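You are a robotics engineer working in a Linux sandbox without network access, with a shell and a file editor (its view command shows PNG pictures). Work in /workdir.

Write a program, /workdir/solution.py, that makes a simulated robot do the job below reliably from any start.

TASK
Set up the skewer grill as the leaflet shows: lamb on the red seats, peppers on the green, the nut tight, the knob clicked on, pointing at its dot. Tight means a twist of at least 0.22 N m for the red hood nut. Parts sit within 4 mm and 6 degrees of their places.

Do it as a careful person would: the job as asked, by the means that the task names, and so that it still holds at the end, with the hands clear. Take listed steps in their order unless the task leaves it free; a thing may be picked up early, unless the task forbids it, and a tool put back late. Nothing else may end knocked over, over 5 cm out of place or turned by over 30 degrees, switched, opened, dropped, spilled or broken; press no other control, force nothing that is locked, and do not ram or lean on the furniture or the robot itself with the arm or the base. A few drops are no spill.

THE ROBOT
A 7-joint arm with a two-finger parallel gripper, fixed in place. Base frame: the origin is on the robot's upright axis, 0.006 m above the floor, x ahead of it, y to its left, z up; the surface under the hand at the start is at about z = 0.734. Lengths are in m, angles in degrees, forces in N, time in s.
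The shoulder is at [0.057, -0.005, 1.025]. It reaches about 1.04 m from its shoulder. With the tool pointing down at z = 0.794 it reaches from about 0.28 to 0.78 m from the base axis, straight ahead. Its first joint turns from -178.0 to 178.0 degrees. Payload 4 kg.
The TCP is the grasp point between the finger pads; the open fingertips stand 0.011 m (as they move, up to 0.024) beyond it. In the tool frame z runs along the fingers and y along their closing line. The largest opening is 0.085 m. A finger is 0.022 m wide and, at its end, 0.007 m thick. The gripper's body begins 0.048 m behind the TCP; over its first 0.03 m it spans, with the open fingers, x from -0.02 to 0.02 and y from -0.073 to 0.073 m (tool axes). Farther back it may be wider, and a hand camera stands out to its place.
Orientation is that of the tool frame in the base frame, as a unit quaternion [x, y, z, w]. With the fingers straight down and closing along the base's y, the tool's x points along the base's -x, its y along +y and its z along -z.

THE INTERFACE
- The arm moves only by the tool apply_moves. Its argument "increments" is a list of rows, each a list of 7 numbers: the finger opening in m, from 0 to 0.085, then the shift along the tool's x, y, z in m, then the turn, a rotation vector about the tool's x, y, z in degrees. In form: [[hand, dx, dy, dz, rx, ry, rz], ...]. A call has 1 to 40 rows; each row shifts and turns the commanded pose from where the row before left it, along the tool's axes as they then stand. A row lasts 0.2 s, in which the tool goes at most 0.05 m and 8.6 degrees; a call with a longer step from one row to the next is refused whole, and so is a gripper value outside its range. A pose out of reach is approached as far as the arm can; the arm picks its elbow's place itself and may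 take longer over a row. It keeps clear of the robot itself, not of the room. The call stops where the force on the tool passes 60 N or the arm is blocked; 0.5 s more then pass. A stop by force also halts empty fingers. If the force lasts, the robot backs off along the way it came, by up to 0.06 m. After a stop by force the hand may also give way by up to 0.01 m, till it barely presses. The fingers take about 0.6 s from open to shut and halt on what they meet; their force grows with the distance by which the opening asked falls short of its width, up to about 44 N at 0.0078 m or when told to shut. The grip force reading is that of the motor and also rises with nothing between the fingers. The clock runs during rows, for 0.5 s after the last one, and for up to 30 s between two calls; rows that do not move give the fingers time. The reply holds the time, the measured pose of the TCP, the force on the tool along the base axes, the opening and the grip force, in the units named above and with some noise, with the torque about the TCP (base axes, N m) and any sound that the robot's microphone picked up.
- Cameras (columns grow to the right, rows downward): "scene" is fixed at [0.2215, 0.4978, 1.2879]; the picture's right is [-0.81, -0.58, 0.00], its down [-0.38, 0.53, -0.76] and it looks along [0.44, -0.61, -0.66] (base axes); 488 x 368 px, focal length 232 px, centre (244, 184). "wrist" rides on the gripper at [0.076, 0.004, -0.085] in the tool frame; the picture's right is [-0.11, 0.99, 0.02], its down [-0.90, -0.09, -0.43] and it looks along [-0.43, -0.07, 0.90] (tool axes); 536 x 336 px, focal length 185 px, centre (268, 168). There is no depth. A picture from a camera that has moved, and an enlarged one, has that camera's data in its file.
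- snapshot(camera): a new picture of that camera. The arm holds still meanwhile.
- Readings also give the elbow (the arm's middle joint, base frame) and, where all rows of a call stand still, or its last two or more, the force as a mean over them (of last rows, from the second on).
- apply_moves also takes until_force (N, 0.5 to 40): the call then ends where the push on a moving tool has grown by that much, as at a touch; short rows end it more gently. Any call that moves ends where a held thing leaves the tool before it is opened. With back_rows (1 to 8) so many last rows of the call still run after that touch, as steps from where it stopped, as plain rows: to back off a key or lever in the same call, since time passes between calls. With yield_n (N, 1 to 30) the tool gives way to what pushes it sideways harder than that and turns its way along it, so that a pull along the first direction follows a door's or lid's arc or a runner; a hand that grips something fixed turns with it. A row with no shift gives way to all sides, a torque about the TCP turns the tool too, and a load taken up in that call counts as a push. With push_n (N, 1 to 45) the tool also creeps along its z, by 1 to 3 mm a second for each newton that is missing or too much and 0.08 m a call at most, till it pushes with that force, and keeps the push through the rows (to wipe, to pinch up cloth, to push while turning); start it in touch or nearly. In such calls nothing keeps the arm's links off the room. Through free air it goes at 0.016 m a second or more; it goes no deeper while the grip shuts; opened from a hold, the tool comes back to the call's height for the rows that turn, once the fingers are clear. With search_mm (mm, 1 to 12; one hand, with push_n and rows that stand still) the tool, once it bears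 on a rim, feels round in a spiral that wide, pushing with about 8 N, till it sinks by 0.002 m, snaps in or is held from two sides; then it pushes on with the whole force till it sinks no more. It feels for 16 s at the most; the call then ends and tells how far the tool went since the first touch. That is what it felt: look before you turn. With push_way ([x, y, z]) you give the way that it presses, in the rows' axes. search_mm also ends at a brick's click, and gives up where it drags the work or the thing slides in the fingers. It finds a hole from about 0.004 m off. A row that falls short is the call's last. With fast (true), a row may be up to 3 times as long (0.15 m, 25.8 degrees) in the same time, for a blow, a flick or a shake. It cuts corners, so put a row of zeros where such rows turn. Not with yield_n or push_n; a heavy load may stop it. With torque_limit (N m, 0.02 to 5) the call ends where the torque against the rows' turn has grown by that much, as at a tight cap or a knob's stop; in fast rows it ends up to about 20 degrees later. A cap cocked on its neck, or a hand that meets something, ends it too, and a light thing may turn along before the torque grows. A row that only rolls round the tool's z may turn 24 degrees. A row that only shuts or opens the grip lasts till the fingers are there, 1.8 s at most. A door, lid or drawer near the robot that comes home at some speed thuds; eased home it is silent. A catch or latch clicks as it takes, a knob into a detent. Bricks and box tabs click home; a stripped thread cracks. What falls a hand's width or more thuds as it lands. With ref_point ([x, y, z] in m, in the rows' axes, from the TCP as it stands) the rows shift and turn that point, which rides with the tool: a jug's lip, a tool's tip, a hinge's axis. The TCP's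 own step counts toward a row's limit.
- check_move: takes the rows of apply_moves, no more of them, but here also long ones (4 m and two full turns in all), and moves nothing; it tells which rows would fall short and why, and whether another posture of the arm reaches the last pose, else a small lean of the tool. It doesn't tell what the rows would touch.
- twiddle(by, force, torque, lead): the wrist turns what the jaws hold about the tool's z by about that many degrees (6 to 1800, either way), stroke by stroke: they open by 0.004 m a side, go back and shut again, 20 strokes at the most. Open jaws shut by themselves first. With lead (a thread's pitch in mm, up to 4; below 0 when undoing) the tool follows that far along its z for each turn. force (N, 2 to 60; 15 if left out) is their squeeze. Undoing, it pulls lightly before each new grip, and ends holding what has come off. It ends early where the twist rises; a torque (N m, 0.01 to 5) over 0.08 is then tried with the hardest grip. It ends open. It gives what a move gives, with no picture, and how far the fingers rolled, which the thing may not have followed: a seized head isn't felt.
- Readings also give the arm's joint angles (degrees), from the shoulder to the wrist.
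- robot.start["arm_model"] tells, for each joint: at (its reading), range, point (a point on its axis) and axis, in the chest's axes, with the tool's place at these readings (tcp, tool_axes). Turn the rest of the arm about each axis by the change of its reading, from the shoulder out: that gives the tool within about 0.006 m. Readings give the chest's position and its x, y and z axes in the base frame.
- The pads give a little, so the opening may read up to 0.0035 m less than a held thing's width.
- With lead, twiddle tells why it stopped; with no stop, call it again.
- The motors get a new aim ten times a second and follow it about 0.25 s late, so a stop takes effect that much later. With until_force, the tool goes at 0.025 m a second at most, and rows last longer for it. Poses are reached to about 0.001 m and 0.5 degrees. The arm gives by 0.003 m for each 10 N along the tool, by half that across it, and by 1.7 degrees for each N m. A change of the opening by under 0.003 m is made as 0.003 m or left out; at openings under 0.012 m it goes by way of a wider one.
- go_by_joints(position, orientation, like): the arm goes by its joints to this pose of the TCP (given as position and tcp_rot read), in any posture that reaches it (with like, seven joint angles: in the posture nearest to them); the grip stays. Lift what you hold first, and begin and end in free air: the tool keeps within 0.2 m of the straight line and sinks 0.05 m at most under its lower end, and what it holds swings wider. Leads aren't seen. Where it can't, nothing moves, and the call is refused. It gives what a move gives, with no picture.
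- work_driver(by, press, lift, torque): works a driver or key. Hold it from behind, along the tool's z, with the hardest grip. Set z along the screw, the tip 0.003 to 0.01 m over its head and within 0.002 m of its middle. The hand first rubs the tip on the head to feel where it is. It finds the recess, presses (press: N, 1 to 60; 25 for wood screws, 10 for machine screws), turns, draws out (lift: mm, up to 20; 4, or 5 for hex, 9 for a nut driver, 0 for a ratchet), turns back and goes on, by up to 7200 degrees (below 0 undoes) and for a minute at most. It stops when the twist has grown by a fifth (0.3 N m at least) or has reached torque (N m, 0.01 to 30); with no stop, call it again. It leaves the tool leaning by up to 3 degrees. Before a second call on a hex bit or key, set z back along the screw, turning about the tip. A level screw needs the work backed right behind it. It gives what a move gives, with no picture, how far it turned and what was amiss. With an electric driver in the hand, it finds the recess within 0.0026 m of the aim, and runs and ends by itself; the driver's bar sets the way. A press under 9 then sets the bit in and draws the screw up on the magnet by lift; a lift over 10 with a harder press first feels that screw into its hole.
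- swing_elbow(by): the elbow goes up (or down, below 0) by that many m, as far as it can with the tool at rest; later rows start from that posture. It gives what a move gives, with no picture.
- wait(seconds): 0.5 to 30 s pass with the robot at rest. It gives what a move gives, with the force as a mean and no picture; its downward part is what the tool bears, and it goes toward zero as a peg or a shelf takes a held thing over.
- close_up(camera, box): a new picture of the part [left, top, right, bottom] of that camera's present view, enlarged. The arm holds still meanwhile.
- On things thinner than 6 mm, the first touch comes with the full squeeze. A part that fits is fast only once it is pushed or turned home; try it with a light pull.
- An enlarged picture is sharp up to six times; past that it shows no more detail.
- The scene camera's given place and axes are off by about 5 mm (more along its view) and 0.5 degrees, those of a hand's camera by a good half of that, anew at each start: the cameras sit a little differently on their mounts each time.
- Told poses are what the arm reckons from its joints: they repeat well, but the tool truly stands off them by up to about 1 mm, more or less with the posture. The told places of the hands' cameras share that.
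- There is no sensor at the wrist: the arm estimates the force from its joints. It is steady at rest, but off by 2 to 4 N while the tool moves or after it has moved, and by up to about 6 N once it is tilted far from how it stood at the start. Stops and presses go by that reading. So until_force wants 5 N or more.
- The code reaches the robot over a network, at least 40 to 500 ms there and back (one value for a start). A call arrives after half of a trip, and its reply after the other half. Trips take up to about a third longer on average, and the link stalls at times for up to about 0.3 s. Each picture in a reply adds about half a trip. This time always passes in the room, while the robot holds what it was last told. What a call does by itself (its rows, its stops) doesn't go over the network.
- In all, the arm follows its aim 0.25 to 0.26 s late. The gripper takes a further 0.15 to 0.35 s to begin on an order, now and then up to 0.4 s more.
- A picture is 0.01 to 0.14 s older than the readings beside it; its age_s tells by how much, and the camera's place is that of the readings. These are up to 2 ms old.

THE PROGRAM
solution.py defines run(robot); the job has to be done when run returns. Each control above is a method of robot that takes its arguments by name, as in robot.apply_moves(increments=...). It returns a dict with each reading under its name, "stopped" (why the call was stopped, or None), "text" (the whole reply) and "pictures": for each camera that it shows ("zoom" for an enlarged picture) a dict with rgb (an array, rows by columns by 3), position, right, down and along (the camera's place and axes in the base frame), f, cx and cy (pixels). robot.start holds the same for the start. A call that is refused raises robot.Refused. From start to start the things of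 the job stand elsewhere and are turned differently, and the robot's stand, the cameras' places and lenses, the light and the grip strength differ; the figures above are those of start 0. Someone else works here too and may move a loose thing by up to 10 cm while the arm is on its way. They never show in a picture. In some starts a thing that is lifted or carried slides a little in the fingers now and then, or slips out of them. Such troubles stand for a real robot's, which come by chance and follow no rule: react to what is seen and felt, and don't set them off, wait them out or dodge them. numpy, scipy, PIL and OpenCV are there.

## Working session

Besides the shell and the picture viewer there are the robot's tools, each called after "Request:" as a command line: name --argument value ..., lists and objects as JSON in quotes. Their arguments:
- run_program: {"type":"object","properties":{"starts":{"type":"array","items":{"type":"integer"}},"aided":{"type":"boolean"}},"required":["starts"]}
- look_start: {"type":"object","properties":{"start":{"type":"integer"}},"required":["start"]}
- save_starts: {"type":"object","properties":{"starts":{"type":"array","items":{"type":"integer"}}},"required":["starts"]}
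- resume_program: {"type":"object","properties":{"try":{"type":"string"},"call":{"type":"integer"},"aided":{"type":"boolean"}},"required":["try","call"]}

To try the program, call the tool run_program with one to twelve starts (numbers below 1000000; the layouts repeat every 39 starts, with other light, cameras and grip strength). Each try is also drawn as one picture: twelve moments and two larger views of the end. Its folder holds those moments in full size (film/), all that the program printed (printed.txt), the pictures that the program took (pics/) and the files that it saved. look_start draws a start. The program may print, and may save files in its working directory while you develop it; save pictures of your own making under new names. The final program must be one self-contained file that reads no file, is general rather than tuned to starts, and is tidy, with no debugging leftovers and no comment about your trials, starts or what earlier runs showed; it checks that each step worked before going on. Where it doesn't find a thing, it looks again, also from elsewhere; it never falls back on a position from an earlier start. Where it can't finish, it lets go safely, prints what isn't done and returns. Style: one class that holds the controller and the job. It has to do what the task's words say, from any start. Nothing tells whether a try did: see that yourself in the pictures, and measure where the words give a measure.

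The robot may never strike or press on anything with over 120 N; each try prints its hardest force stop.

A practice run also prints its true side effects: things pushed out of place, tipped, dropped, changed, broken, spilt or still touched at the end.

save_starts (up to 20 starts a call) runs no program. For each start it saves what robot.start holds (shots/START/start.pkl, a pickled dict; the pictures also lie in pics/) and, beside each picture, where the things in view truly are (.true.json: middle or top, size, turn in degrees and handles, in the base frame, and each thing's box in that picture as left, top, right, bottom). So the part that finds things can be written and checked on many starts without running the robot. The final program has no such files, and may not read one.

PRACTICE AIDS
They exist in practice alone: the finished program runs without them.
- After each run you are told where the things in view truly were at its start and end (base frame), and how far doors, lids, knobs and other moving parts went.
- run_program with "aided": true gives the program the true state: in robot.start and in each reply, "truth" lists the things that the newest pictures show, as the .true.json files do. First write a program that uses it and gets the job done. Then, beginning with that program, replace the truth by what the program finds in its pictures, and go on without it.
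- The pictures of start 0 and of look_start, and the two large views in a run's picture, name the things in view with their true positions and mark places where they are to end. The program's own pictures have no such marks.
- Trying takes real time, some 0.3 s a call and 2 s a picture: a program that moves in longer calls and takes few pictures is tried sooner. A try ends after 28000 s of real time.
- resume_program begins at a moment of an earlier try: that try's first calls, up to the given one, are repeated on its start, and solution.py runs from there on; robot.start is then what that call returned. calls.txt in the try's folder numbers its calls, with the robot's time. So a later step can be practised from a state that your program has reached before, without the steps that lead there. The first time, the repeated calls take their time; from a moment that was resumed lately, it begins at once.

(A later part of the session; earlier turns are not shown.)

```bash
cd /workdir && cat src/70_job.py
```

```text
    # ------------------------------------------------------------ taking and setting down

    def still_there(self, view, part):
        others = self.things(part)
        return (norm(middle_of(part) - self.position) > 0.16 or trace(view, part, others)[3].mean() < 0.6
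                or edge_score([view], part, others) > 0.2 or refine([view], part, others).score > 0.42)

    def sight_again(self, plan):
        """A plan's loose part as it is seen from close by, provided that nothing has moved there."""
        part = plan.part
        others, view = self.things(part), self.shoot(corners(middle_of(part), 0.1), 0.45)
        seen = refine(part.views + [view], part, others, leeway(part.kind, 1.5))
        score = edge_score([view], seen, others)
        self.note('pregrasp', seen.score, score, (middle_of(seen) - middle_of(part)) / MM)
        if score < max(0.3, refine([view], seen, others).score - 0.25):
            self.failures.append((plan.stops[1], plan.axes))
            raise RuntimeError(f'the {part.kind.name} is not where it was')
        ensure(all(self.still_there(view, other) for other in self.loose if other is not part),
               f'things near the {part.kind.name} are not where they were')
        return seen

    def firm_up(self, hold):
        """Shuts the fingers step by step while they barely squeeze."""
        while self.reply['finger_force'] < 10 and self.opening > hold.narrowest - 3 * MM:
            self.set_fingers(self.opening - 3.1 * MM)

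    def close_on(self, hold):
        """Shuts the fingers as hard as a part bears; tells whether they met it."""
        self.set_fingers(hold.width - hold.kind.squeeze)
        self.firm_up(hold)
        return hold.narrowest < self.gap < hold.width + 2.5 * MM

    def grasp(self, plan, position, axes):
        """Goes in from a plan's stand-off and grips its part; backs out where that fails."""
        self.move(position - 0.045 * axes[:, 2], axes)
        for _ in range(2):  # the force reading may jump without a touch
            if norm(self.position - position) > 8 * MM and not self.feel_to(position):
                self.move(self.position - MM * axes[:, 2], axes)
        if norm(self.position - position) > 8 * MM or not self.close_on(plan.hold):
            self.failures.append((position, axes))
            self.set_fingers(plan.hold.width + 2 * FINGER_ROOM)
            self.move(plan.stops[0])
            raise RuntimeError(f'the {plan.part.kind.name} was not gripped')

    def approach(self, plan):
        """Goes to a plan's stand-off and opens the fingers for its grip."""
        self.travel(plan)
        self.set_fingers(plan.hold.width + 2 * FINGER_ROOM)
        self.doubt = middle_of(plan.part)

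    def take(self, plan):
        """Goes to a part, makes sure where it lies, grips and lifts it."""
        part, hold = plan.part, plan.hold
        self.approach(plan)
        seen = self.sight_again(plan)
        position, axes = moved_along(plan.stops[1], plan.axes, part, seen)
        self.grasp(plan, position, axes)
        self.forget(part)
        self.held = changed(hold, origin=hold.origin + (position - self.position) @ self.axes * (X + Z))
        lifted = self.aim[0] + plan.stops[2] - plan.stops[1]
        if not self.move(lifted, speed=0.025, until_force=12):
            self.move(position, speed=0.025, until_force=2 * TOUCH + 12)
            self.let_go()
            raise RuntimeError(f'the {part.kind.name} is caught')
        self.check_hold()

    def hand_view(self):
        """A picture of the held part, with the camera given in the tool frame."""
        self.settle()
        balls = hull_balls(carried(self.held, self.position, self.axes))
        view = self.shoot(np.vstack([corners(ball[:3], ball[3] + 0.02) for ball in balls]), 0.3)
        return changed(view, eye=self.camera.eye, axes=self.camera.axes)

    def check_hold(self):
        """Looks how the held part sits in the fingers."""
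        self.firm_up(self.held)
        view, before = self.hand_view(), self.held
        self.held = sight_hold(view, before)
        self.note('hold', self.held.score, (self.held.origin - before.origin) / MM, rotation_vector(self.held.axes @ before.axes.T))
        return view

    def check_point(self, hover):
        """Looks where a held skewer's point is, against a bare background near the hovering pose."""
        offsets = spread_over(np.zeros(3), 0.24, 0.04, (0, 0.05, 0.1))
        positions, axes = hover.stops[0] + offsets, np.tile(hover.axes, (len(offsets), 1, 1))
        point = self.held.origin
        beyond = ball_row(point, point + 0.35 * unit(point - self.camera.eye), 0.01)
        clutter = [solid for part in self.things() for solid in solids_of(part)]
        costs = 10 * norm(offsets) + 5 * ramp(clearance(beyond, positions, axes, clutter), 0.02, 0)
        costs[clearance(self.hand(), positions, axes, self.solids()) < 0.02] = np.inf
        self.travel(required(self.best_posture(positions[None], axes, costs), 'there is no room to look at the skewer'))
        views, before = [self.check_hold()], self.held
        self.held = sight_point(views, before)
        if self.held.score < 0.55:
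            self.move(self.aim[0] + 0.015 * Z)
            views.append(self.hand_view())
            self.held = sight_point(views, before)
        self.held = sight_point(views, sight_hold(views[-1], self.held))
        self.note('point', self.held.score, (self.held.origin - before.origin) @ before.axes / MM)
        if self.held.score < 0.25:
            raise RuntimeError("the skewer's point is out of sight")

    def let_go(self):
        """Opens the fingers and draws the hand back."""
        self.held = None
        self.doubt = self.position
        self.set_fingers(self.gap + 9 * MM)
        self.move(self.aim[0] - 0.055 * self.aim[1][:, 2], speed=0.06)
        self.settle()

    def park(self):
        """Lays the held part down on a free spot and looks how it came to rest."""
        plan = required(self.plan_park(), f'there is no room to lay the {self.held.kind.name} down')
        self.travel(plan)
        self.feel_to(plan.stops[1] - 2 * MM * Z, slow=0.025)
        self.let_go()
        self.search(middle_of(plan.part), 0.1)

    # ------------------------------------------------------------ fitting parts to the grill

    def grill_near(self, point):
        """The grill as a picture from here shows it about a point, and that picture."""
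        view = self.shoot(corners(point, 0.09), 0.5)
        grill, others = self.assembly()
        others += [carried(self.held, *self.tool_in(view))] if self.held else []
        if trace(view, grill, others)[3].sum() < 80:
            return self.grill, view
        seen = refine([view], grill, others, (1, 1, 0, 0, 0, 0.2))
        self.note('grill', seen.score, trace(view, grill, others)[3].sum(), (seen.origin - grill.origin) / MM)
        if seen.score < 0.25 or norm(seen.origin - grill.origin) > 4 * MM:
            raise RuntimeError('the grill is not where it was')
        return seen, view

    def height_over(self, target):
        return (carried(self.held, self.position, self.axes).origin - target.origin)[2]

    def line_up(self, place):
        """Brings the held part upright and right over its place, by sight; gives the tool's goal."""
        excuse = f'the {place.kind.name} cannot be fitted as it is held'
        if place.kind in SKEWERS:
            self.check_point(required(self.plan_fit(self.held, place), excuse))
        self.travel(required(self.plan_fit(self.held, place), excuse))
        self.check_hold()
        target = self.target(place)
        target.origin = in_room(self.grill_near(target.origin)[0], place.origin)
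        axes = swing(self.aim[1] @ self.held.axes[:, 2], Z) @ self.aim[1]
        if not place.kind.round:
            axes = target.axes @ self.held.axes.T
        rise = (place.kind.entry * target.scale + 6) * MM
        if not self.feel_to(target.origin + rise * Z - axes @ self.held.origin, axes):
            raise RuntimeError(f'the {place.kind.name} met something over its place')
        self.settle()
        return self.aim[0] + target.origin - carried(self.held, self.position, self.axes).origin, axes

    def press_down(self, force, **options):
        self.rows(np.zeros((6, 6)), push_n=force, push_way=(-self.axes[2]).tolist(), **options)

    def clicked(self):
        return 'snap' in self.sounds or 'click' in self.sounds

    def insert(self, place):
        """Lowers the held part into its place; tells whether it went home, and else lifts it again."""
        position, axes = self.line_up(place)
        target, above = self.target(place), self.aim[0]
        self.sounds = ''
        if self.feel_to(position + max(place.kind.entry * target.scale - 6, 0) * MM * Z, slow=0.02):
            self.feel_to(position - 7 * MM * Z, slow=0.014)
        self.note('height', self.height_over(target) / MM)
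        if self.height_over(target) > 5 * MM and place.kind not in SKEWERS:
            self.press_down(10, search_mm=4)
            self.feel_to(self.position - (self.height_over(target) + 7 * MM) * Z, axes)
            self.note('searched', self.height_over(target) / MM)
        home = abs(self.height_over(target)) < 5 * MM
        place.fast = home and place.kind is KNOB and self.clicked()
        if not home:
            self.failures.append((position, axes))
            self.move(self.position * (X + Y) + (above[2] + 0.01) * Z, axes, 0.04)
        return home

    def confirm(self, place):
        """Lets go of a part and looks that it sits in its place."""
        self.let_go()
        place.done = True
        view = self.shoot(corners(middle_of(self.target(place)), 0.04 + place.kind.size), 0.4)
        ensure(self.sits(place, [view]), f'the {place.kind.name} does not seem to sit in its place')

    def quarter_turn(self, plan, position):
        """One stroke on the nut; tells whether the twist of a tight nut ended it."""
        self.move(position, plan.axes @ about(Z, -45))
        ensure(self.close_on(plan.hold), 'the nut is not between the fingers')
        self.move(position - THREAD_LEAD / 4 * Z, plan.axes @ about(Z, 45), torque_limit=TIGHT)
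        return 'torque' in str(self.reply['stopped'])

    def tighten(self, place):
        """Screws the nut down its stud from straight above, until the twist has ended two strokes in a row."""
        plan = required(self.plan_pick(self.target(place), SCREWING_GRIP, place), 'the nut cannot be reached')
        self.approach(plan)
        ensure(self.sits(place, [self.shoot(corners(plan.stops[1], 0.05), 0.3)]), 'the nut is not on its stud')
        ensure(self.feel_to(plan.stops[1]), 'the fingers met something over the nut')
        offset, ends = plan.stops[1] - plan.part.origin, [False]
        while not all(ends[-2:]):
            ensure(len(ends) < 40, 'the nut did not come tight')
            position = self.target(place).origin + offset
            ends.append(self.quarter_turn(plan, position))
            offset = offset + (self.position - position) * (X + Y) / 3  # the grip draws the hand towards the stud
            place.origin = np.maximum(place.origin - THREAD_LEAD / 4 * Z, NUT_SEAT)
            self.set_fingers(self.gap + 9 * MM)
        place.origin = NUT_SEAT
        self.confirm(place)
        place.fast = True

    def sight_knob(self, place):
        """The knob on its shaft as it is seen from three sides, and the turn that would bring it to its dot."""
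        target = self.target(place)
        views = self.pictures_of(corners(middle_of(target), 0.04), 0.2, 0.22, FROM_CLOSE_BY)
        knob = sight_pointer(views, target, self.things(place))
        self.note('pointer', knob.score, (knob.origin - target.origin) / MM, rotation_vector(target.axes @ knob.axes.T)[2])
        self.doubt = target.origin
        ensure(knob.score > 0.3, 'the knob is not on its shaft')
        return knob, rotation_vector(target.axes @ knob.axes.T)[2]

    def reach_for(self, knob, grips, place):
        plan = required(cheapest(self.plan_pick(knob, grip, place) for grip in grips if grip.final),
                        'the knob cannot be reached')
        self.approach(plan)
        return plan

    def press_home(self, knob, place):
        """Presses on the knob's top with shut fingers, harder and harder until it clicks."""
        plan = self.reach_for(knob, PRESSES, place)
        self.set_fingers(0)
        self.sounds = ''
        self.move(plan.stops[1] + 8 * MM * Z, speed=0.05)
        self.feel_to(plan.stops[1] - 6 * MM * Z)
        self.note('top', (self.position - plan.stops[1]) / MM, plan.cost, plan.hold.axes[:, 2])
        for force in (14, 22, 32, 45):
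            if not self.clicked():
                self.press_down(force)
        place.fast = self.clicked()
        self.move(self.aim[0] + 8 * MM * Z, speed=0.02)
        self.let_go()
        if not place.fast:
            self.failures.append((plan.stops[1], plan.axes))
            raise RuntimeError('the knob did not click on')

    def click_on(self, place):
        """Turns the knob on its shaft towards its dot; once it is seen to point there, presses it home."""
        knob, turn = self.sight_knob(place)
        if abs(turn) < 2 + self.setbacks / 4:
            self.press_home(knob, place)
            return
        plan = self.reach_for(knob, KNOB.grips, place)
        self.grasp(plan, plan.stops[1], plan.axes)
        self.move(*moved_along(*self.aim, knob, changed(knob, axes=about(Z, np.clip(turn, -15, 15)) @ knob.axes)))
        self.let_go()

    # ------------------------------------------------------------ the job

    def open_places(self):
        return [place for place in self.places if not place.done or (place.kind in (NUT, KNOB) and not place.fast)]

    def next_step(self):
        return min([place.step for place in self.open_places()], default=np.inf)

    def step(self):
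        """Fits one more part, in the leaflet's order, or brings one nearer to that."""
        places = [place for place in self.open_places() if place.step == self.next_step()]
        if places[0].done:
            (self.tighten if places[0].kind is NUT else self.click_on)(places[0])
            return
        plan = self.plan_step(places)
        if np.isinf(plan.cost):
            self.loose = [part for part in self.loose if all(part.kind is not place.kind for place in places)]
            raise RuntimeError(f'no {places[0].kind.name} can be gripped')
        self.note('PLAN', plan.part.kind.name, plan.part.origin, plan.cost, plan.place and plan.place.origin, plan.hold.axes[:, 2])
        self.take(plan)
        if not plan.place:
            self.regrips += 1
            self.park()
            return
        ensure(any(self.insert(plan.place) for _ in range(3)), f'the {plan.part.kind.name} did not go home')
        self.confirm(plan.place)
        if len(places) == 1 and plan.part.kind in SKEWERS:
            self.inspect()

    def recover(self):
        """Empties the hand and looks anew at what may have changed."""
        doubt = self.doubt
        if self.held:
            self.park()
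        self.inspect()
        if doubt is not None:
            self.search(doubt, 0.17)
        if self.anything_missing():
            self.search_table()
        if self.setbacks >= 3:
            self.search_closely()
        self.doubt = None

    def work(self):
        """Goes through the steps; after a mishap it takes stock and goes on, as long as that gets it further."""
        upset, least = False, np.inf
        while self.setbacks < 12 and (not self.places or self.open_places() or upset):
            try:
                self.save()
                if not self.places:
                    self.survey()
                    self.note(' '.join('%s:%.2f/%.0f'%(p.kind.name[:3],p.score,angle_between(p.axes[:,2],Z)) for p in self.things()), self.grill.scale)
                    upset = False
                elif upset:
                    self.recover()
                    upset = False
                else:
                    self.step()
            except (RuntimeError, self.robot.Refused) as mishap:
                print(f'Mishap: {mishap}.')
                self.note('MISHAP', mishap)
                upset = True
            left = len(self.open_places()) if self.places else np.inf
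            self.setbacks += 1
            if left < least:
                least, self.setbacks, self.regrips = left, 0, 0

    def leave(self):
        """Sets down what the hand may still hold, looks the work over and takes the hand clear of it."""
        try:
            if self.held:
                self.park()
            if self.places:
                self.look_over()
                self.face(middle_of(self.grill), 0, 30, 0.5)
        except (RuntimeError, self.robot.Refused):
            if self.held:
                self.held = None
                self.feel_to(self.position * (X + Y) + self.grill.origin * Z)
                self.let_go()
            self.move(self.position + 0.1 * Z, until_force=2 * TOUCH)

    def run(self):
        self.work()
        self.leave()
        undone = [place.kind.name for place in self.open_places()] if self.places else ['everything']
        print('Not done: ' + ', '.join(undone) if undone else 'The grill is set up.')


def run(robot):
    GrillJob(robot).run()
```

```bash
cd /workdir && grep -E '^#7[2-6]' runs/031_start47/log.txt | cut -c1-150
```

```text
(no output)
```

```bash
cd /workdir && cat src/50_arm.py src/65_plan.py
```

```text
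# ---------------------------------------------------------------- the robot at work

def carried(part, position, axes):
    """A part that is given in a frame, seen from outside that frame."""
    return changed(part, origin=position + axes @ part.origin, axes=axes @ part.axes)


def moved_along(position, axes, part, moved):
    """A pose after it has moved as a part did."""
    turn = moved.axes @ part.axes.T
    return moved.origin + turn @ (position - part.origin), turn @ axes


def holding(part, grip):
    """A part in the tool frame, as a grip holds it."""
    tcp = grip.height * part.scale * Z + grip.tool[:, 2] * (grip.depth * part.scale - fingertip(grip.width * part.scale))
    return changed(part, origin=-tcp @ grip.tool, axes=grip.tool.T, grip=grip, width=grip.width * part.scale,
                   narrowest=grip.width * part.scale - grip.slack)


def fingertip_height(position, axes):
    return position[..., 2] + 0.02 * axes[..., 2, 2] - 0.011 * np.abs(axes[..., 2, 0])


def cheapest(plans):
    return min(plans, key=lambda plan: plan.cost)


def ensure(condition, complaint):
    if not condition:
        raise RuntimeError(complaint)


def required(plan, complaint):
    ensure(np.isfinite(plan.cost), complaint)
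    return plan


def ring(centre, radius):
    return centre + radius * direction(turns(12))


def corners(centre, radius):
    return centre + np.column_stack(grid(*[(-radius, radius)] * 3)) * 0.75


class GrillJob:
    """The robot's controller and the job."""

    def __init__(self, robot):
        self.robot = robot
        start = robot.start
        self.arm = upright_arm(start['arm_model'], np.array(start['chest position']))
        self.errors = np.zeros(13)
        self.palette = self.grill = self.table = self.held = self.doubt = None
        self.sounds, self.setbacks, self.regrips = '', 0, 0
        self.read(start)
        self.aim = (self.position, self.axes)
        self.opening = OPEN
        camera = view_of(start['pictures']['wrist'], np.zeros((2, 7, 3)))
        tool = np.array(start['chest axes']).T @ np.array(start['arm_model']['tool_axes']).T
        self.camera = corrected(changed(camera, told_eye=(camera.told_eye - self.position) @ tool,
                                        told_axes=tool.T @ camera.told_axes), self.errors)
        self.body = body_balls(self.camera.eye - 0.04 * self.camera.axes[:, 2])
        self.stand = [cylinder(self.arm.point[0], Z, 0.06, -0.5, 0.2), box(Z - 0.54 * X, np.eye(3), (0.5, 0.5, 1)),
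                      box(self.arm.point[0] - 0.35 * Z, np.eye(3), (0.12, 0.2, 0.2))]
        self.fixed, self.loose, self.unknown, self.flats = [], [], [], []
        self.places, self.failures = [], []
        self.twists = itertools.cycle((0, 0, 0, 25, -25, 12, -15))

    # ------------------------------------------------------------ what is where

    def target(self, place):
        """The part that belongs in a place, as it would sit there."""
        return thing(place.kind, in_room(self.grill, place.origin), self.grill.axes @ about(Z, 180), self.grill.scale)

    def fitted(self, but=None):
        return [self.target(place) for place in self.places if place.done and place is not but]

    def assembly(self):
        """The grill as one shape with the parts that sit snugly on it, and the other things."""
        snug = CUP, GUARD, HOOD
        pieces = [changed(piece, at=piece.at + place.origin) for place in self.places
                  if place.done and place.kind in snug for piece in place.kind.shape]
        kind = changed(GRILL, shape=GRILL.shape + GRILL_DETAILS + pieces, paint=np.zeros((0, 7)))
        return changed(self.grill, kind=kind), [part for part in self.fitted() if part.kind not in snug]

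    def things(self, but=None):
        return [part for part in [self.grill] * bool(self.grill) + self.fixed + self.fitted(but) + self.loose
                if part is not but]

    def solids(self, but=None):
        return self.stand + self.unknown + [solid for part in [self.table] * bool(self.table) + self.things(but)
                                            for solid in solids_of(part)]

    def hand(self):
        """The hand and what it holds as balls in the tool frame."""
        return np.vstack([finger_balls(self.gap), self.body] + ([hull_balls(self.held)] if self.held else []))

    # ------------------------------------------------------------ moving

    def read(self, reply):
        self.reply = reply
        self.joints = np.array(reply['joint angles'])
        turned, shift = arm_error(joint_lines(self.arm, self.joints), self.errors[6:])
        self.position = turned @ reply['position'] + shift
        self.axes = turned @ Rotation.from_quat(reply['tcp_rot']).as_matrix()
        self.gap = reply['finger_gap']
        self.sounds += str(reply.get('heard', ''))
        if reply.get('stopped'):
            self.aim = (self.position, self.axes)
        if self.held and (self.gap < self.held.narrowest or 'left the tool' in str(reply['stopped'])):
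            name, self.held, self.doubt = self.held.kind.name, None, self.position
            raise RuntimeError(f'the {name} slipped out of the fingers')
        return reply

    def rows(self, steps, **options):
        """Runs rows of shift and turn; tells whether they ran to their end."""
        reply = self.read(self.robot.apply_moves(
            increments=[[float(self.opening), *map(float, step)] for step in steps], **options))
        if 'push_n' in options:
            self.aim = (self.position, self.axes)
        return not reply['stopped']

    def move(self, position, axes=None, speed=0.1, **options):
        """A straight move of the tool; tells whether it got there."""
        start, now = self.aim
        axes = now if axes is None else axes
        turn = rotation_vector(now.T @ axes)
        count = int(max(norm(position - start) / (0.2 * speed), norm(turn) / 7.6)) + 1
        steps, reached = [], start
        for i, goal in enumerate(np.linspace(start, position, count + 1)[1:]):
            tool = now @ rotation(turn * i / count)
            shift = np.round((goal - reached) @ tool, 4)  # the robot takes whole tenths of a millimetre
            steps.append(np.append(shift, turn / count))
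            reached = reached + tool @ shift
        self.aim = (position, axes)
        return all(self.rows(steps[first:first + 40], **options) for first in range(0, count, 40))

    def feel_to(self, position, axes=None, slow=0.012):
        """A straight move that is slow at its end and stops at a touch; tells whether it got there."""
        way = position - self.aim[0]
        return ((norm(way) < 1.4 * slow or self.move(position - slow * unit(way), axes, 0.025, until_force=TOUCH))
                and self.move(position, axes, 0.01, until_force=TOUCH))

    def set_fingers(self, opening):
        self.opening = np.clip(opening, 0, OPEN)
        self.rows(np.zeros((1, 6)))

    def posture_clearance(self, joints, balls, solids):
        """The gap of the hand and the forearm to the solids in each posture."""
        positions, axes, elbow, wrist = forward(self.arm, joints)
        forearm = ball_row((0, 0, 0), (0, 0, 0.315), 0.065)
        return np.minimum(clearance(balls, positions, axes, solids),
                          clearance(forearm, wrist, frame(elbow - wrist), solids))

    def ladders(self, joints):
        """Rows of postures that lead from a given one with the tool going up or drawing back."""
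        position, axes, _, _ = forward(self.arm, joints)
        found = [[tuple(joints)]]
        for way, distances in ((Z, (0.06, 0.13, 0.21, 0.3, 0.4)), (-axes[:, 2], (0.07, 0.16, 0.27))):
            ladder = found[0]
            for distance in distances:
                ladder = ladder + [tuple(nudged(self.arm, np.array(ladder[-1]), position + distance * way, axes))]
                found.append(ladder)
        return found

    def route(self, goal):
        """Postures by way of which the arm gets to a goal posture without touching anything."""
        balls, solids = self.hand(), self.solids()
        ends = np.array([self.joints, goal])
        end_gaps, end_places = self.posture_clearance(ends, balls, solids), forward(self.arm, ends)[0]

        @functools.cache
        def margin(a, b):
            """The least gap on a stretch, leaving out where it widens from that at the route's ends."""
            way = np.linspace(a, b, int(norm(np.subtract(a, b) * LEVERS) / 4) + 4)[1:-1]
            away = norm(forward(self.arm, way)[0][:, None] - end_places)
            gaps = self.posture_clearance(way, balls, solids)
            return gaps[gaps < np.min(end_gaps - 0.3 * np.abs(end_gaps) - MM + 0.15 * away, 1)].min(initial=1)

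        paths = []
        for out, back in itertools.product(self.ladders(self.joints), self.ladders(goal)):
            tucked = (out[-1][0] + back[-1][0]) / 2, 5, 0, 65, 0, 80, (out[-1][6] + back[-1][6]) / 2
            paths += [out + back[::-1], out + [tucked] + back[::-1]]
        paths.sort(key=lambda path: norm(np.diff(path, axis=0) * LEVERS).sum())
        for needed, path in itertools.product((0.028, 0.016, 0.008, 0.003), paths):
            if all(margin(a, b) >= needed for a, b in itertools.pairwise(path)):
                kept = path[:1]
                for via, after in itertools.pairwise(path[1:]):
                    if margin(kept[-1], after) < needed:
                        kept.append(via)
                return np.array(kept[1:])
        raise RuntimeError('the arm has no free way')

    def by_joints(self, joints, position, axes):
        """Asks for a move by the joints; tells whether it was accepted."""
        turned, shift = arm_error(joint_lines(self.arm, joints), self.errors[6:])
        try:
            reply = self.robot.go_by_joints(position=((position - shift) @ turned).tolist(), like=joints.tolist(),
                                            orientation=Rotation.from_matrix(turned.T @ axes).as_quat().tolist())
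        except self.robot.Refused:
            return False
        self.aim = (position, axes)
        ensure(not self.read(reply)['stopped'], 'the arm was stopped on its way')
        return True

    def swing_to(self, joints, position, axes, halvings=3):
        """A move by the joints; it is made in halves where it bulges far from the straight line or is refused."""
        if self.held:
            self.firm_up(self.held)
        half = (self.joints + joints) / 2
        midway, midway_axes, _, _ = forward(self.arm, half)
        bulge, sag = norm(midway - (self.position + position) / 2), min(self.position[2], position[2]) - midway[2]
        if bulge < 0.14 and sag < 0.03 and self.by_joints(joints, position, axes):
            return
        if halvings:
            self.swing_to(half, midway, midway_axes, halvings - 1)
            self.swing_to(joints, position, axes, halvings - 1)
        else:
            ensure(bulge < 0.01 and self.move(position, axes), 'the arm cannot go the planned way')

    def travel(self, plan):
        """Goes to the first stop of a plan."""
        for via in self.route(plan.joints):
            self.swing_to(via, *forward(self.arm, via)[:2])
        self.swing_to(plan.joints, plan.stops[0], plan.axes)

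    def best_posture(self, stops, axes, costs):
        """Of several straight paths through 'stops' (stops x paths), the cheapest and how to begin it."""
        kept = np.argsort(costs)[:min(np.isfinite(costs).sum(), 1500 // len(stops))]
        if not len(kept):
            return NO_PLAN
        joints = np.array([postures(self.arm, stop[kept], axes[kept]) for stop in stops])
        swept = np.nan_to_num(np.abs(np.diff(joints, axis=0, prepend=joints[:1])).max((0, 3)))
        costs = (costs[kept] + strain(self.arm, joints).max(0) + (swept / 45) ** 4
                 + np.nan_to_num(np.abs(joints[0] - self.joints).max(-1)) / 200)
        posture, path = np.unravel_index(np.argsort(costs, axis=None)[:30], costs.shape)
        gaps = self.posture_clearance(np.nan_to_num(joints[:, posture, path]).reshape(-1, 7), self.body[:1], self.solids())
        costs = np.where(gaps.reshape(len(stops), -1).min(0) > 0.005, costs[posture, path], np.inf)
        best = costs.argmin()
        index = kept[path[best]]
        return Record(cost=costs[best], index=index, joints=joints[0, posture[best], path[best]],
                      stops=stops[:, index], axes=axes[index])

    # ------------------------------------------------------------ looking

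    def shoot(self, points, grain):
        """A picture that holds the points, tiled from close-ups so that a pixel spans about 'grain' (mm)."""
        size = np.array(self.camera.rgb.shape[1::-1], float)
        pixels, depth = project(self.camera, (points - self.position) @ self.axes)
        low, high = np.clip(pixels.min(0), 0, size - 1), np.clip(pixels.max(0) + 1, 1, size)
        zoom = np.clip(depth.mean() / self.camera.f / (grain * MM), 1, 6)
        tiles = np.clip(np.ceil((high - low) * zoom / size - 0.25), 1, 2)
        zoom = min(np.min(tiles * size / (high - low)), 6)
        tiles = np.minimum(tiles, np.floor(zoom + 0.25))
        step = size / max(zoom, tiles.max())
        corner = np.clip((low + high - tiles * step) / 2, 0, np.maximum(size - tiles * step, 0))
        pictures = [[self.robot.close_up(camera='wrist', box=[*map(float, at), *map(float, np.minimum(at + step, size))])
                     ['pictures']['zoom'] for at in (corner + step * (column, row) for column in range(int(tiles[0])))]
                    for row in range(int(tiles[1]))]
        view = corrected(view_of(pictures[0][0], joint_lines(self.arm, self.joints)), self.errors)
        view.rgb = np.uint8(joined([joined([np.float32(tile['rgb']) for tile in row], 1) for row in pictures], 0) + 0.5)
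        view.distance = depth.mean()
        position, axes = self.tool_in(view)
        balls = np.vstack([finger_balls(self.gap), self.body[:3]])
        view.free = outside_balls(view, position + balls[:, :3] @ axes.T, balls[:, 3] + MM)
        self.palette = self.palette or palette_of(view, spread_over(points.mean(0), 0.33, 0.008))
        return changed(view, edges=edge_field(view.rgb, 0.9), colours=classify(view.rgb, self.palette), fields={})

    def tool_in(self, view):
        axes = view.axes @ self.camera.axes.T
        return view.eye - axes @ self.camera.eye, axes

    def settle(self):
        return self.read(self.robot.wait(seconds=0.5))

    def face(self, target, azimuth, lean, distance, roll=None, sight=(-0.14, 0, 1)):
        """Brings the camera to see a target, as nearly as can be from the given side (0: the robot's)."""
        azimuths, leans, spins, scales = grid(turns(12), np.arange(5, 62, 8), turns(24), (1, 1.25))
        ways, bearing = direction(azimuths + azimuth_of(target), leans), azimuth_of(target)
        axes = frame(-ways, direction(bearing)) @ about(Z, spins) @ frame(np.array(sight), X).T
        positions = target + ways * (distance * scales)[:, None] - axes @ self.camera.eye
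        costs = angle_between(ways, direction(bearing + 180 + azimuth, lean)) / 5 + 10 * (scales - 1)
        if roll is not None:
            costs += angle_between(axes[:, :, 1], direction(bearing - 90 + roll)) / 10
        costs[clearance(self.hand(), positions, axes, self.solids()) < 0.028] = np.inf
        self.travel(required(self.best_posture(positions[None], axes, costs), 'there is no place to look from'))
        self.settle()

    def look(self, points, grain, *stance, **options):
        self.face(points.mean(0), *stance, **options)
        return self.shoot(points, grain)


    # ------------------------------------------------------------ planning

    def crowding(self, gap, stops, axes, but=None):
        """For each path of the hand, the cost of coming near things; infinite where it would hit one."""
        solids = self.solids(but)
        floors, others = ([solid for solid in solids if wide == (not solid.round and solid.half[:2].min() > 0.1)]
                          for wide in (True, False))
        way = np.concatenate([np.linspace(a, b, int(norm(b - a).max() / 0.03) + 2)[1:]
                              for a, b in itertools.pairwise(stops)] + [stops[:1]])
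        poses = way.reshape(-1, 3), np.tile(axes, (len(way), 1, 1))
        costs = 0
        for balls, group, least, ample in ((finger_balls(gap), floors, -2, 2), (finger_balls(gap), others, -4, 7),
                                           (self.body, solids, 3, 22)):
            gaps = clearance(balls, *poses, group, ample * MM).reshape(len(way), -1).min(0) / MM
            costs = costs + np.where(gaps > least, 14 * ramp(gaps, ample, least) ** 3, np.inf)
        return costs

    def plan_pick(self, part, grip, place=None):
        """The best way to take a loose part with a grip: stand-off, grip and lifted place."""
        hold, poses = holding(part, grip), [part]
        if part.kind is GUARD:
            poses.append(placed(GUARD, middle_of(part), part.axes @ about(X, 180), part.scale))
        spins = about(Z, turns(24 if part.kind.round else 1))
        axes = np.concatenate([pose.axes @ about(Z, azimuth_of(pose.axes[2]) * part.kind.round) @ spins @ hold.axes.T
                               for pose in poses])
        positions = np.repeat([pose.origin for pose in poses], len(spins), 0) - axes @ hold.origin
        positions, axes = positions[axes[:, 2, 2] < -0.15], axes[axes[:, 2, 2] < -0.15]
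        if not len(axes):
            return NO_PLAN
        up = part.axes[:, 2] if part.axes[2, 2] > 0.97 else Z
        stops = np.array([positions - 0.065 * axes[..., 2], positions, positions + 0.055 * up])
        costs = self.crowding(hold.width + 2 * FINGER_ROOM, stops, axes, place or part) + 3 * np.abs(axes[:, 2, 1]) + grip.cost
        return changed(self.best_posture(stops, axes, costs + self.ill_omen(positions, axes)), part=part, hold=hold)

    def ill_omen(self, positions, axes):
        """The cost of tool poses for being like ones that have failed there, or for reaching as low."""
        costs = 0
        for position, tried in self.failures:
            likeness = ((axes[..., 1] @ tried[:, 1]) * (axes[..., 2] @ tried[:, 2])) ** 8
            as_low = fingertip_height(positions, axes) < fingertip_height(position, tried) + 4 * MM
            costs = costs + (norm(positions - position) < 0.025) * (5 * likeness + 4 * as_low)
        return costs

    def plan_put(self, hold, target, rise, but=None):
        """The best way to set a held part down as the target stands: hover, release and stand-off."""
        axes = target.axes @ about(Z, turns(24 if target.kind.round else 1)) @ hold.axes.T
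        positions = target.origin - axes @ hold.origin
        stops = np.array([positions + rise * Z, positions, positions - 0.055 * axes[..., 2]])
        costs = self.crowding(hold.width + 8 * MM, stops, axes, but)
        return self.best_posture(stops, axes, costs + self.ill_omen(positions, axes))

    def plan_fit(self, hold, place):
        return self.plan_put(hold, self.target(place), (hold.kind.entry * hold.scale + 20) * MM)

    def free_spots(self, room):
        """Handy places on the table or the board that have this much room about them."""
        spots = in_room(self.table, np.column_stack(grid(np.arange(-0.36, 0, 0.03), np.arange(-0.48, 0.5, 0.03), 0)))
        plate = solids_of(self.fixed[1])[0]
        inside = np.min(plate.half[:2] - np.abs((spots - plate.centre) @ plate.axes[:, :2]), 1)
        spots = np.vstack([(spots + np.outer(inside > 0, 2 * plate.half[2] * Z))[np.abs(inside) > room / 2]] + self.flats)
        gaps = np.min([distance_to(solid, spots + 0.02 * Z) for solid in self.solids()
                       if solid.round or solid.half[:2].min() < 0.1], 0)
        merits = (np.minimum(gaps, room) * 10 - np.abs(norm(spots[:, :2]) - 0.58) - 0.5 * norm(spots - self.position)
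                  + 0.1 * (np.arange(len(spots))[::-1] < len(self.flats)))
        return spots[distinct(merits, spots, 0.08, 10)]

    def prospects(self, part):
        """For each grip, the cost of fitting a part so held to its farthest open place, or else of regripping it."""
        place = max((place for place in self.places if place.kind is part.kind),
                    key=lambda place: norm(self.target(place).origin) - place.done)
        options = []
        for grip in part.kind.grips:
            cost = self.plan_fit(holding(part, grip), place).cost if grip.final else np.inf
            options.append(Record(grip=grip, cost=cost, place=place) if np.isfinite(cost)
                           else Record(grip=grip, cost=REGRIP * (1 + self.regrips), place=None))
        return place, options

    def best_pick(self, options, bound=np.inf):
        """Of several options (a part, a grip and the cost of what follows), the cheapest with its pick."""
        best = NO_PLAN
        for option in sorted(options, key=lambda option: option.cost + option.grip.cost):
            if option.cost + option.grip.cost + 0.5 < min(best.cost, bound):
                pick = self.plan_pick(option.part, option.grip)
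                best = cheapest([best, changed(pick, cost=option.cost + pick.cost, place=option.place)])
        return best

    def plan_park(self):
        """The best way to lay the held part down so that it can then be gripped better."""
        held, kind, best = self.held, self.held.kind, NO_PLAN
        options = [option for option in self.prospects(held)[1] if option.place]
        enough = 5 + min([option.cost + option.grip.cost for option in options], default=REGRIP)
        rests = [(round(lean / 90) * 90, height) for lean, height, _, _ in kind.rests if not 0 < lean < 60]
        for (lean, height), spot in itertools.product(rests, self.free_spots(0.04 + 1.4 * kind.size)):
            for heading in (0, 40, -40, 80, -80, 130, -130, 180) if lean == 90 or not kind.round else (0,):
                axes = about(Z, azimuth_of(-spot) + heading) @ about(Y, lean)
                if lean == 90:
                    axes = axes @ about(Z, -azimuth_of(held.axes[2]))
                part = placed(kind, spot + height * held.scale * MM * Z, axes, held.scale)
                if best.cost < enough + lean / 15 or any(clash(part, other) > 4 * MM for other in self.things()):
                    continue
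                plan = self.plan_put(held, part, 0.05)
                cost = plan.cost + lean / 15
                if cost < best.cost:
                    pick = self.best_pick([changed(option, part=part) for option in options], best.cost - cost)
                    best = cheapest([best, changed(plan, cost=cost + min(pick.cost, enough + REGRIP), part=part)])
        return best

    def burden(self, part):
        """The cost of what a part would drag along when it is lifted."""
        depths = [max(clash(changed(part, origin=part.origin + rise * Z), other) for rise in (0.012, 0.025, 0.04))
                  for other in self.loose if other is not part]
        return np.maximum(np.array(depths) / MM - 2, 0).sum()

    def plan_step(self, places):
        """Which part to take next and how, and its place; None for that where it must be regripped first."""
        options = []
        for kind in {place.kind.name: place.kind for place in places}.values():
            parts = [(part, self.burden(part)) for part in self.loose if part.kind is kind]
            if parts:
                place, prospects = self.prospects(parts[0][0])
                nearness = -20 * norm(self.target(place).origin[:2])
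                options += [changed(option, part=part, cost=option.cost + nearness + burden)
                            for option, (part, burden) in itertools.product(prospects, parts)]
        return self.best_pick(options)
```

```bash
cd /workdir && cat src/35_parts.py
```

```text
# ---------------------------------------------------------------- the things of the job

def band(colour, radius, heights, count=6, lean=90, at=(0, 0, 0)):
    """Spots of a colour round the z axis, as rows of point, normal and colour."""
    azimuth, height = grid(turns(count), heights)
    azimuth = azimuth + 37 * height
    points = (radius * direction(azimuth) + np.outer(height, Z) + at) * MM
    return np.column_stack([points, direction(azimuth, lean), np.full(len(points), colour)])


def patch(colour, xs, ys, height):
    """Spots of a colour on a level face."""
    return np.column_stack(grid(np.multiply(xs, MM), np.multiply(ys, MM), height * MM, 0, 0, 1, colour))


def turns(count):
    return np.arange(count) * 360 / count


def rod(radius, low, high, **options):
    return turned([(0, low), (radius, low), (radius, high), (0, high)], **options)


def tube(inner, outer, low, high):
    return turned([(outer - 1, low), (outer, low), (outer, high), (inner, high), (inner, low), (outer - 1, low)])


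def kind_of(name, **traits):
    """A kind of thing: its shape and coloured spots for the eye, its hull (mm) for the planner."""
    defaults = dict(paint=np.zeros((0, 7)), hull=[], blocks=[], round=True, freedom=np.ones(6), count=1, rests=[],
                    squeeze=OPEN)
    return Record(name=name, **{**defaults, **traits})


def grip(width, height, pitch, depth, cost=0.0, spin=0, final=True, slack=6):
    """A grip across a part's axis at a height, the fingertips 'depth' beyond that point (mm).

    A positive pitch swings the part's foot towards the camera. A grip that is not 'final'
    serves only to lay the part down where it can be gripped better. The part may be
    narrower there than 'width' by up to 'slack'.
    """
    return Record(width=width * MM, height=height * MM, depth=depth * MM, cost=cost, final=final, slack=slack * MM,
                  tool=about(Z, spin) @ about(Y, 180 - pitch))


def low_grip(width, height, pitch, lowest, **options):
    """A grip whose fingertips reach down to the height 'lowest'."""
    depth = (height - lowest - 11 * abs(np.sin(np.radians(pitch)))) / np.cos(np.radians(pitch))
    return grip(width, height, pitch, depth, **options)


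def handle_grip(pitch, beyond):
    """A grip on a skewer's handle whose fingertips reach 'beyond' its axis."""
    sine, cosine = np.abs(np.sin(np.radians(pitch))), np.cos(np.radians(pitch))
    final = 35 <= pitch <= 60
    return grip(12.6, 134 - 9 * cosine, pitch, (beyond - 11 * abs(cosine)) / sine, final=final,
                cost=(12 - beyond) / 4 + (abs(pitch - 48) / 15 if final else 1))


def press(top, pitch, spin):
    """Shut fingers, whose lowest edge bears on the middle of a part's top."""
    return low_grip(0, top + 11 / np.sin(np.radians(pitch)), pitch, top, cost=pitch / 10, spin=spin)


def skewer(name, seat_colour, food, handle_colour):
    return kind_of(
        name=name, colours=[seat_colour, VIVID], seat_colour=seat_colour, count=3, size=0.05, spacing=1.2 * MM, middle=70 * MM * Z,
        shape=[turned([(0, 0), (0.6, 0), (2.4, 5), (2.4, 120)], drawn='contour'),
               turned([(0, 31), (15, 31), (18, 50), (18, 100), (16, 110), (0, 110)], drawn=None),
               turned([(0, 119), (4.7, 119), (6.1, 122), (6.1, 146.8), (4.7, 149.8), (0, 149.8)], drawn='contour')],
        paint=np.vstack(food + [band(handle_colour, 5, [121, 126, 131, 137, 143, 148]),
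                                band(handle_colour, 3, [149], 3, 0)]),
        hull=[(3, 0, 31), (17, 31, 110), (6, 110, 150)], entry=27, squeeze=3.5 * MM, sure=0.45, rests=[(90, 15, [], [])],
        grips=[handle_grip(pitch, beyond) for pitch in (37, 48, 59) for beyond in (8.5, 12)]
        + [handle_grip(pitch * side, 8) for pitch in (50, 70, 90, 110, 130) for side in (-1, 1) if pitch * side != 50]
        + [grip(12.6, 134, pitch, 12, cost=3, final=False) for pitch in (-25, 0, 25)]
        + [grip(39, height, pitch * side, 8, cost=6, final=False, slack=21)
           for height in (45, 70, 96) for pitch in (62, 90, 118) for side in (-1, 1)])


SIDEWAYS = -135, -90, -45, 45, 90, 135, 180
SEATS = 64 * direction(np.arange(30, 360, 60))
GRILL = kind_of(
    name='grill', size=0.08, round=False, freedom=(1, 1, 1, 0, 0, 1), spacing=3 * MM, middle=45 * MM * Z,
    shape=[turned([(22, 40), (29, 40), (29, 46.2), (28.2, 47), (23, 47), (20.8, 44.8), (20.8, 40), (22, 40)],
                  seat, 'contour') for seat in SEATS]
    + [turned([(0, 41), (22, 41), (22, 50), (14, 50), (14, 199), (3.9, 199), (3.9, 226), (0, 226)], drawn=None)],
    paint=np.vstack([band(RED_OR_GREEN, 25, [46], 8, 0, seat) for seat in SEATS]
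                    + [band(PALE, 8, [42], 3, 0, seat) for seat in SEATS]
                    + [patch(DARK, [110, 128, 144], [-38, -12, 12, 38], 30)]),
    hull=[(98, 0, 40), (93, 40, 47), (14, 47, 199), (4, 199, 228)], blocks=[((88, -44, 0), (150, 44, 30))])
GRILL_DETAILS = [rod(4, 199.5, 227, drawn='contour'), rod(97.5, 0, 39.5, drawn=None),
                 block((90, -44, 29.4), (150, 44, 29.5), 'contour'), rod(3, 30, 42, at=(127, 0, 0), drawn='contour'),
                 rod(3, 30, 30.1, at=(102.5, 0, 0), drawn='contour')]
BOARD = kind_of(
    name='board', size=0.15, round=False, freedom=(1, 1, 0, 0, 0, 1), spacing=4 * MM, middle=np.array([-127, 0, 10]) * MM,
    shape=[block((-287, -140, 9.9), (33, 140, 10), 'contour'), block((-20, -132, 10.5), (20, 132, 38))]
    + [rod(2.8, 38.3, 38.4, at=(0, y, 0), drawn='contour') for y in np.arange(-112.5, 113, 45)],
    paint=patch(WOOD, [-280, -265, -200, -130, -60, 0, 27], [-134, -120, -45, 45, 120, 134], 10),
    blocks=[((-287, -140, 0), (33, 140, 10)), ((-20, -132, 0), (20, 132, 38))])
TABLE = kind_of(
    name='table', size=0.5, round=False, freedom=(1, 1, 0, 0, 0, 1), spacing=20 * MM, middle=np.zeros(3),
    shape=[block((-470, -600, -0.1), (400, 600, 0), 'contour')],
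    blocks=[((-470, -1200, -40), (400, 600, 0)), ((-1500, 605, -700), (600, 700, 1500)),
            ((400, -1200, -700), (500, 700, 1500))])
BEFORE_THE_TABLE = kind_of(name='empty room', shape=[], blocks=[((-1500, -1200, -300), (-520, 700, 300))])
LEAFLET = kind_of(
    name='leaflet', size=0.15, round=False, freedom=(1, 1, 0, 0, 0, 1), spacing=12 * MM, middle=150 * MM * Z, lean=30.8,
    shape=[block((-0.1, y, 7), (0, y + 0.1, 272), 'contour') for y in np.arange(-205, 206, 102.5)]
    + [block((-0.1, -205, z), (0, 205, z + 0.1), 'contour') for z in (7, 139.5, 272)]
    + [block((1, -214, 0), (1.1, 214, 303.5), 'contour')],
    blocks=[((0, -215, 0), (20, 215, 305))])
CUP = kind_of(
    name='cup', size=0.018, count=6, spacing=2 * MM, middle=15 * MM * Z,
    shape=[turned([(0, 0), (19.7, 0), (19.8, 4), (23, 24), (19.7, 24), (16.9, 3.5), (7, 3.5), (7, 31), (5.7, 31),
                   (3.2, 22), (3.2, 4), (0, 4)])],
    grips=[low_grip(46, 23, pitch, lowest, cost=abs(pitch) / 30 + (lowest - 9.5) / 3)
           for pitch in (-30, -18, 0, 18, 30) for lowest in (9.5, 12)]
    + [grip(46, 20, pitch, 8, cost=abs(pitch) / 20, final=False) for pitch in SIDEWAYS],
    entry=8, hull=[(23, 0, 25), (7, 25, 31)], step=3, sure=0.52,
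    rests=[(0, 15, [0], [0]), (24, 14, turns(6), [0]), (83, 22, turns(18), [0]), (163, 15, turns(6), [0])])
GUARD = kind_of(
    name='guard', size=0.06, spacing=3 * MM, middle=65 * MM * Z, shape=[tube(23, 26, 0, 130)],
    grips=[grip(52, 104, pitch * side, 11, cost=abs(pitch - 50) / 30) for pitch in (40, 52, 65, 80) for side in (-1, 1)]
    + [grip(52, 65, pitch, 11, cost=2, final=False) for pitch in (-90, 90)],
    entry=188, hull=[(26, 0, 130)], step=5, sure=0.52, rests=[(0, 65, [0], [0]), (90, 26, turns(18) / 2, [0])])
HOOD = kind_of(
    name='hood', size=0.08, spacing=3 * MM, middle=15 * MM * Z,
    shape=[turned([(85, 0), (88, 0), (88, 13), (86, 15), (18, 15), (18, 30), (4.6, 30), (4.6, 11), (85, 11), (85, 0)])],
    grips=[low_grip(36, 26, pitch, 17, cost=abs(pitch) / 8) for pitch in (-24, -12, 0, 12, 24)],
    entry=38.5, hull=[(88, 0, 15), (18, 15, 30)], step=5, sure=0.48, rests=[(0, 15, [0], [0]), (180, 15, [0], [0])])
LAMB = skewer('lamb skewer', RED, [band(RED, 12, [35, 42, 49, 64, 70, 76, 90, 98, 106]), band(PALE, 13, [56.5, 82.5], 8)], VIVID)
PEPPER = skewer('pepper skewer', GREEN, [band(GREEN, 13, [35, 40, 65, 71, 97, 105]), band(YELLOW, 13, [55.5, 86.5], 10),
                                         band(PALE, 13, [46, 77.5])], GREEN)
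SKEWERS = LAMB, PEPPER
NUT = kind_of(
    name='nut', colours=[CRIMSON], size=0.014, spacing=1.5 * MM, middle=11 * MM * Z,
    shape=[turned([(0, 0), (16.3, 0), (16.3, 18), (13, 20.5), (7, 21.7), (0, 22)], drawn='contour')],
    paint=np.vstack([band(CRIMSON, 14, [2, 16], 10), band(CRIMSON, 8, [20], 5, 0), band(CRIMSON, 11, [0], 5, 180)]),
    grips=[low_grip(33, 12, pitch, lowest, cost=lowest / 3 + abs(pitch) / 20)
           for pitch in (-30, -15, 0, 15, 30) for lowest in (3, 11)]
    + [grip(33, 10, pitch, 4, cost=abs(pitch) / 20 + 4, final=False) for pitch in SIDEWAYS],
    entry=0, hull=[(17, 0, 22)], step=1.5, sure=0.66,
    rests=[(0, 11, [0], [0]), (28, 14, turns(6), [0]), (90, 17, turns(16), [0]), (180, 11, [0], [0])])
SCREWING_GRIP = low_grip(33, 12, 0, 4)
KNOB = kind_of(
    name='knob', colours=[VIVID, WOOD], size=0.014, round=False, spacing=1.5 * MM, middle=11 * MM * Z,
    shape=[turned([(0, 0), (16, 0), (16, 11), (14, 13), (0, 13)], drawn='contour'),
           block((-14.5, -5.5, 10), (14.5, 5.5, 26), 'contour'), block((2.2, -1.6, 26.3), (13.2, 1.6, 26.4), 'contour')],
    paint=np.vstack([band(ORANGE, 14, [2, 10], 8), patch(ORANGE, np.arange(-11, -3), 0, 26),
                     patch(PALE, np.arange(4, 12), 0, 26), band(ORANGE, 11, [0], 5, 180)]),
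    grips=[low_grip(11, 22, pitch, 14, cost=abs(pitch) / 20, spin=spin)
           for pitch in (-20, 0, 12, 20, 30) for spin in (0, 180)]
    + [low_grip(32, 16, pitch, 2, cost=3 + pitch / 20, spin=spin * side)
       for pitch in (24, 32, 42) for spin in (45, 60, 72, 84) for side in (-1, 1)]
    + [grip(32, 7, pitch, 4, cost=abs(pitch) / 20, spin=spin, final=False) for pitch in SIDEWAYS for spin in turns(12)],
    entry=12, hull=[(16, 0, 26)], step=1.5, sure=0.6,
    rests=[(0, 11, [0], turns(24)), (28, 14, turns(6), turns(18)), (100, 15, turns(12), turns(12)),
           (180, 15, [0], turns(12) / 2)])
PRESSES = [press(26, pitch, spin) for pitch in (12, 22, 32, 42) for spin in range(-90, 91, 18)]
PARTS = LAMB, PEPPER, HOOD, GUARD, KNOB, NUT, CUP
```

```bash
cd /workdir && ./lg -a 719 755 031_start47 | grep -v '^call' | cut -c1-150; grep -n "search_mm\|since the first" runs/031_start47/log.txt | cut -c1-330 | head; ls runs/031_start47
```

```text
== 031_start47 458/1169 refused 0
#719 up [-0.5 -2.7 4.] [0.5, 0.4, -1.3] -0.16 0.03 None
#720 ---- (0, 0) 1
#722 touch [0.8 -2.8 -1.7] [-2.8, -1.0, -2.4] -0.1 0.03 stopped in row 4: the force on the tool changed by as much as was aske
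#723 search [1.1 -3.3 -2.8] [-8.0, -2.2, 8.3] 0.03 0.03 None
#724 turned [0.2 -0.4 -3.4] [-8.0, 4.8, 6.4] -0.06 0.03 None
#725 pulled [0.2 -0.5 -3.4] [-9.1, 3.2, 0.0] -0.07 0.03 None
#728 back [2.8 -2.3 -2.8] [-3.0, -1.7, 3.9] -0.05 0.03 None
#729 up [3.4 -1.3 4.1] [-1.0, -1.1, -1.3] -0.25 0.03 None
#730 ---- (2, 0) 1
#732 touch [4.8 -1.7 -1.] [0.1, 0.0, -0.4] -0.04 0.03 stopped in row 6: the force on the tool changed by as much as was aske
#733 search [2.2 -2.7 -3.4] [-1.7, 0.1, 0.2] 0.01 0.03 stopped in row 6: it sank and bears again, or is held from two sides;
#734 turned [1. -0. -4.1] [-3.8, 7.1, 5.9] -0.01 0.03 None
#735 pulled [1. -0.1 -4.1] [-1.6, 7.3, 1.1] 0.03 0.03 None
#738 back [3.4 -2.4 -3.3] [0.3, -1.5, 2.8] -0.12 0.03 None
#739 up [1.4 -2.3 3.3] [0.0, -0.2, -0.9] -0.25 0.03 None
#740 ---- (-1.5, -1.5) 1
#742 touch [0. -4.2 -1.7] [-0.2, -0.2, -1.3] -0.02 0.03 stopped in row 6: the force on the tool changed by as much as was aske
#743 search [2. -4.8 -4.2] [-0.4, 1.1, -0.8] 0.01 0.03 stopped in row 6: it sank and bears again, or is held from two sides;
#744 turned [0.1 -0.1 -5.1] [-5.2, 9.5, 7.1] 0.13 0.03 None
#745 pulled [0.1 -0.2 -5.] [-2.2, 10.1, 2.5] 0.07 0.03 None
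#748 back [3.2 -4.3 -4.5] [0.9, 1.3, 2.0] -0.09 0.03 None
#749 up [2.6 -3.7 3.6] [0.1, 0.6, -1.6] -0.12 0.03 None
#750 ---- (0, 3) 1
#752 touch [2.4 -1.8 -2.6] [-0.2, 1.1, -0.3] 0.03 0.03 stopped in row 6: the force on the tool changed by as much as was aske
#753 search [2. -3.1 -5.] [-1.2, 0.0, 0.3] 0.05 0.03 stopped in row 6: it sank and bears again, or is held from two sides;
#754 turned [0.9 -0.9 -5.7] [-4.3, 7.8, 5.3] -0.05 0.03 None
#755 pulled [0.8 -1. -5.7] [-1.3, 6.9, 1.4] -0.15 0.03 None
32:   call 723 apply_moves {'the tool went since the first touch': [0.0002, -0.0006, -0.0009]} F [-8.0, -2.2, 8.3]
42:   call 733 apply_moves {'stopped': 'stopped in row 6: it sank and bears again, or is held from two sides; the commanded pose is now the measured one', 'the tool went since the first touch': [-0.0032, -0.0011, -0.0025]} F [-1.7, 0.1, 0.2]
52:   call 743 apply_moves {'stopped': 'stopped in row 6: it sank and bears again, or is held from two sides; the commanded pose is now the measured one', 'the tool went since the first touch': [0.0019, -0.0004, -0.0027]} F [-0.4, 1.1, -0.8]
62:   call 753 apply_moves {'stopped': 'stopped in row 6: it sank and bears again, or is held from two sides; the commanded pose is now the measured one', 'the tool went since the first touch': [-0.0005, -0.0014, -0.0024]} F [-1.2, 0.0, 0.3]
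72:   call 763 apply_moves {'stopped': 'stopped in row 6: it sank and bears again, or is held from two sides; the commanded pose is now the measured one', 'the tool went since the first touch': [-0.0001, 0.0, -0.0001]} F [0.6, 0.7, -0.4]
calls.txt
film
film.png
fit0678_0.pkl
fit0678_1.pkl
fit0691_0.pkl
log.txt
pics
printed.txt
solution.py
texts.txt
view0678.pkl
view0685.pkl
view0690.pkl
view0691.pkl
```

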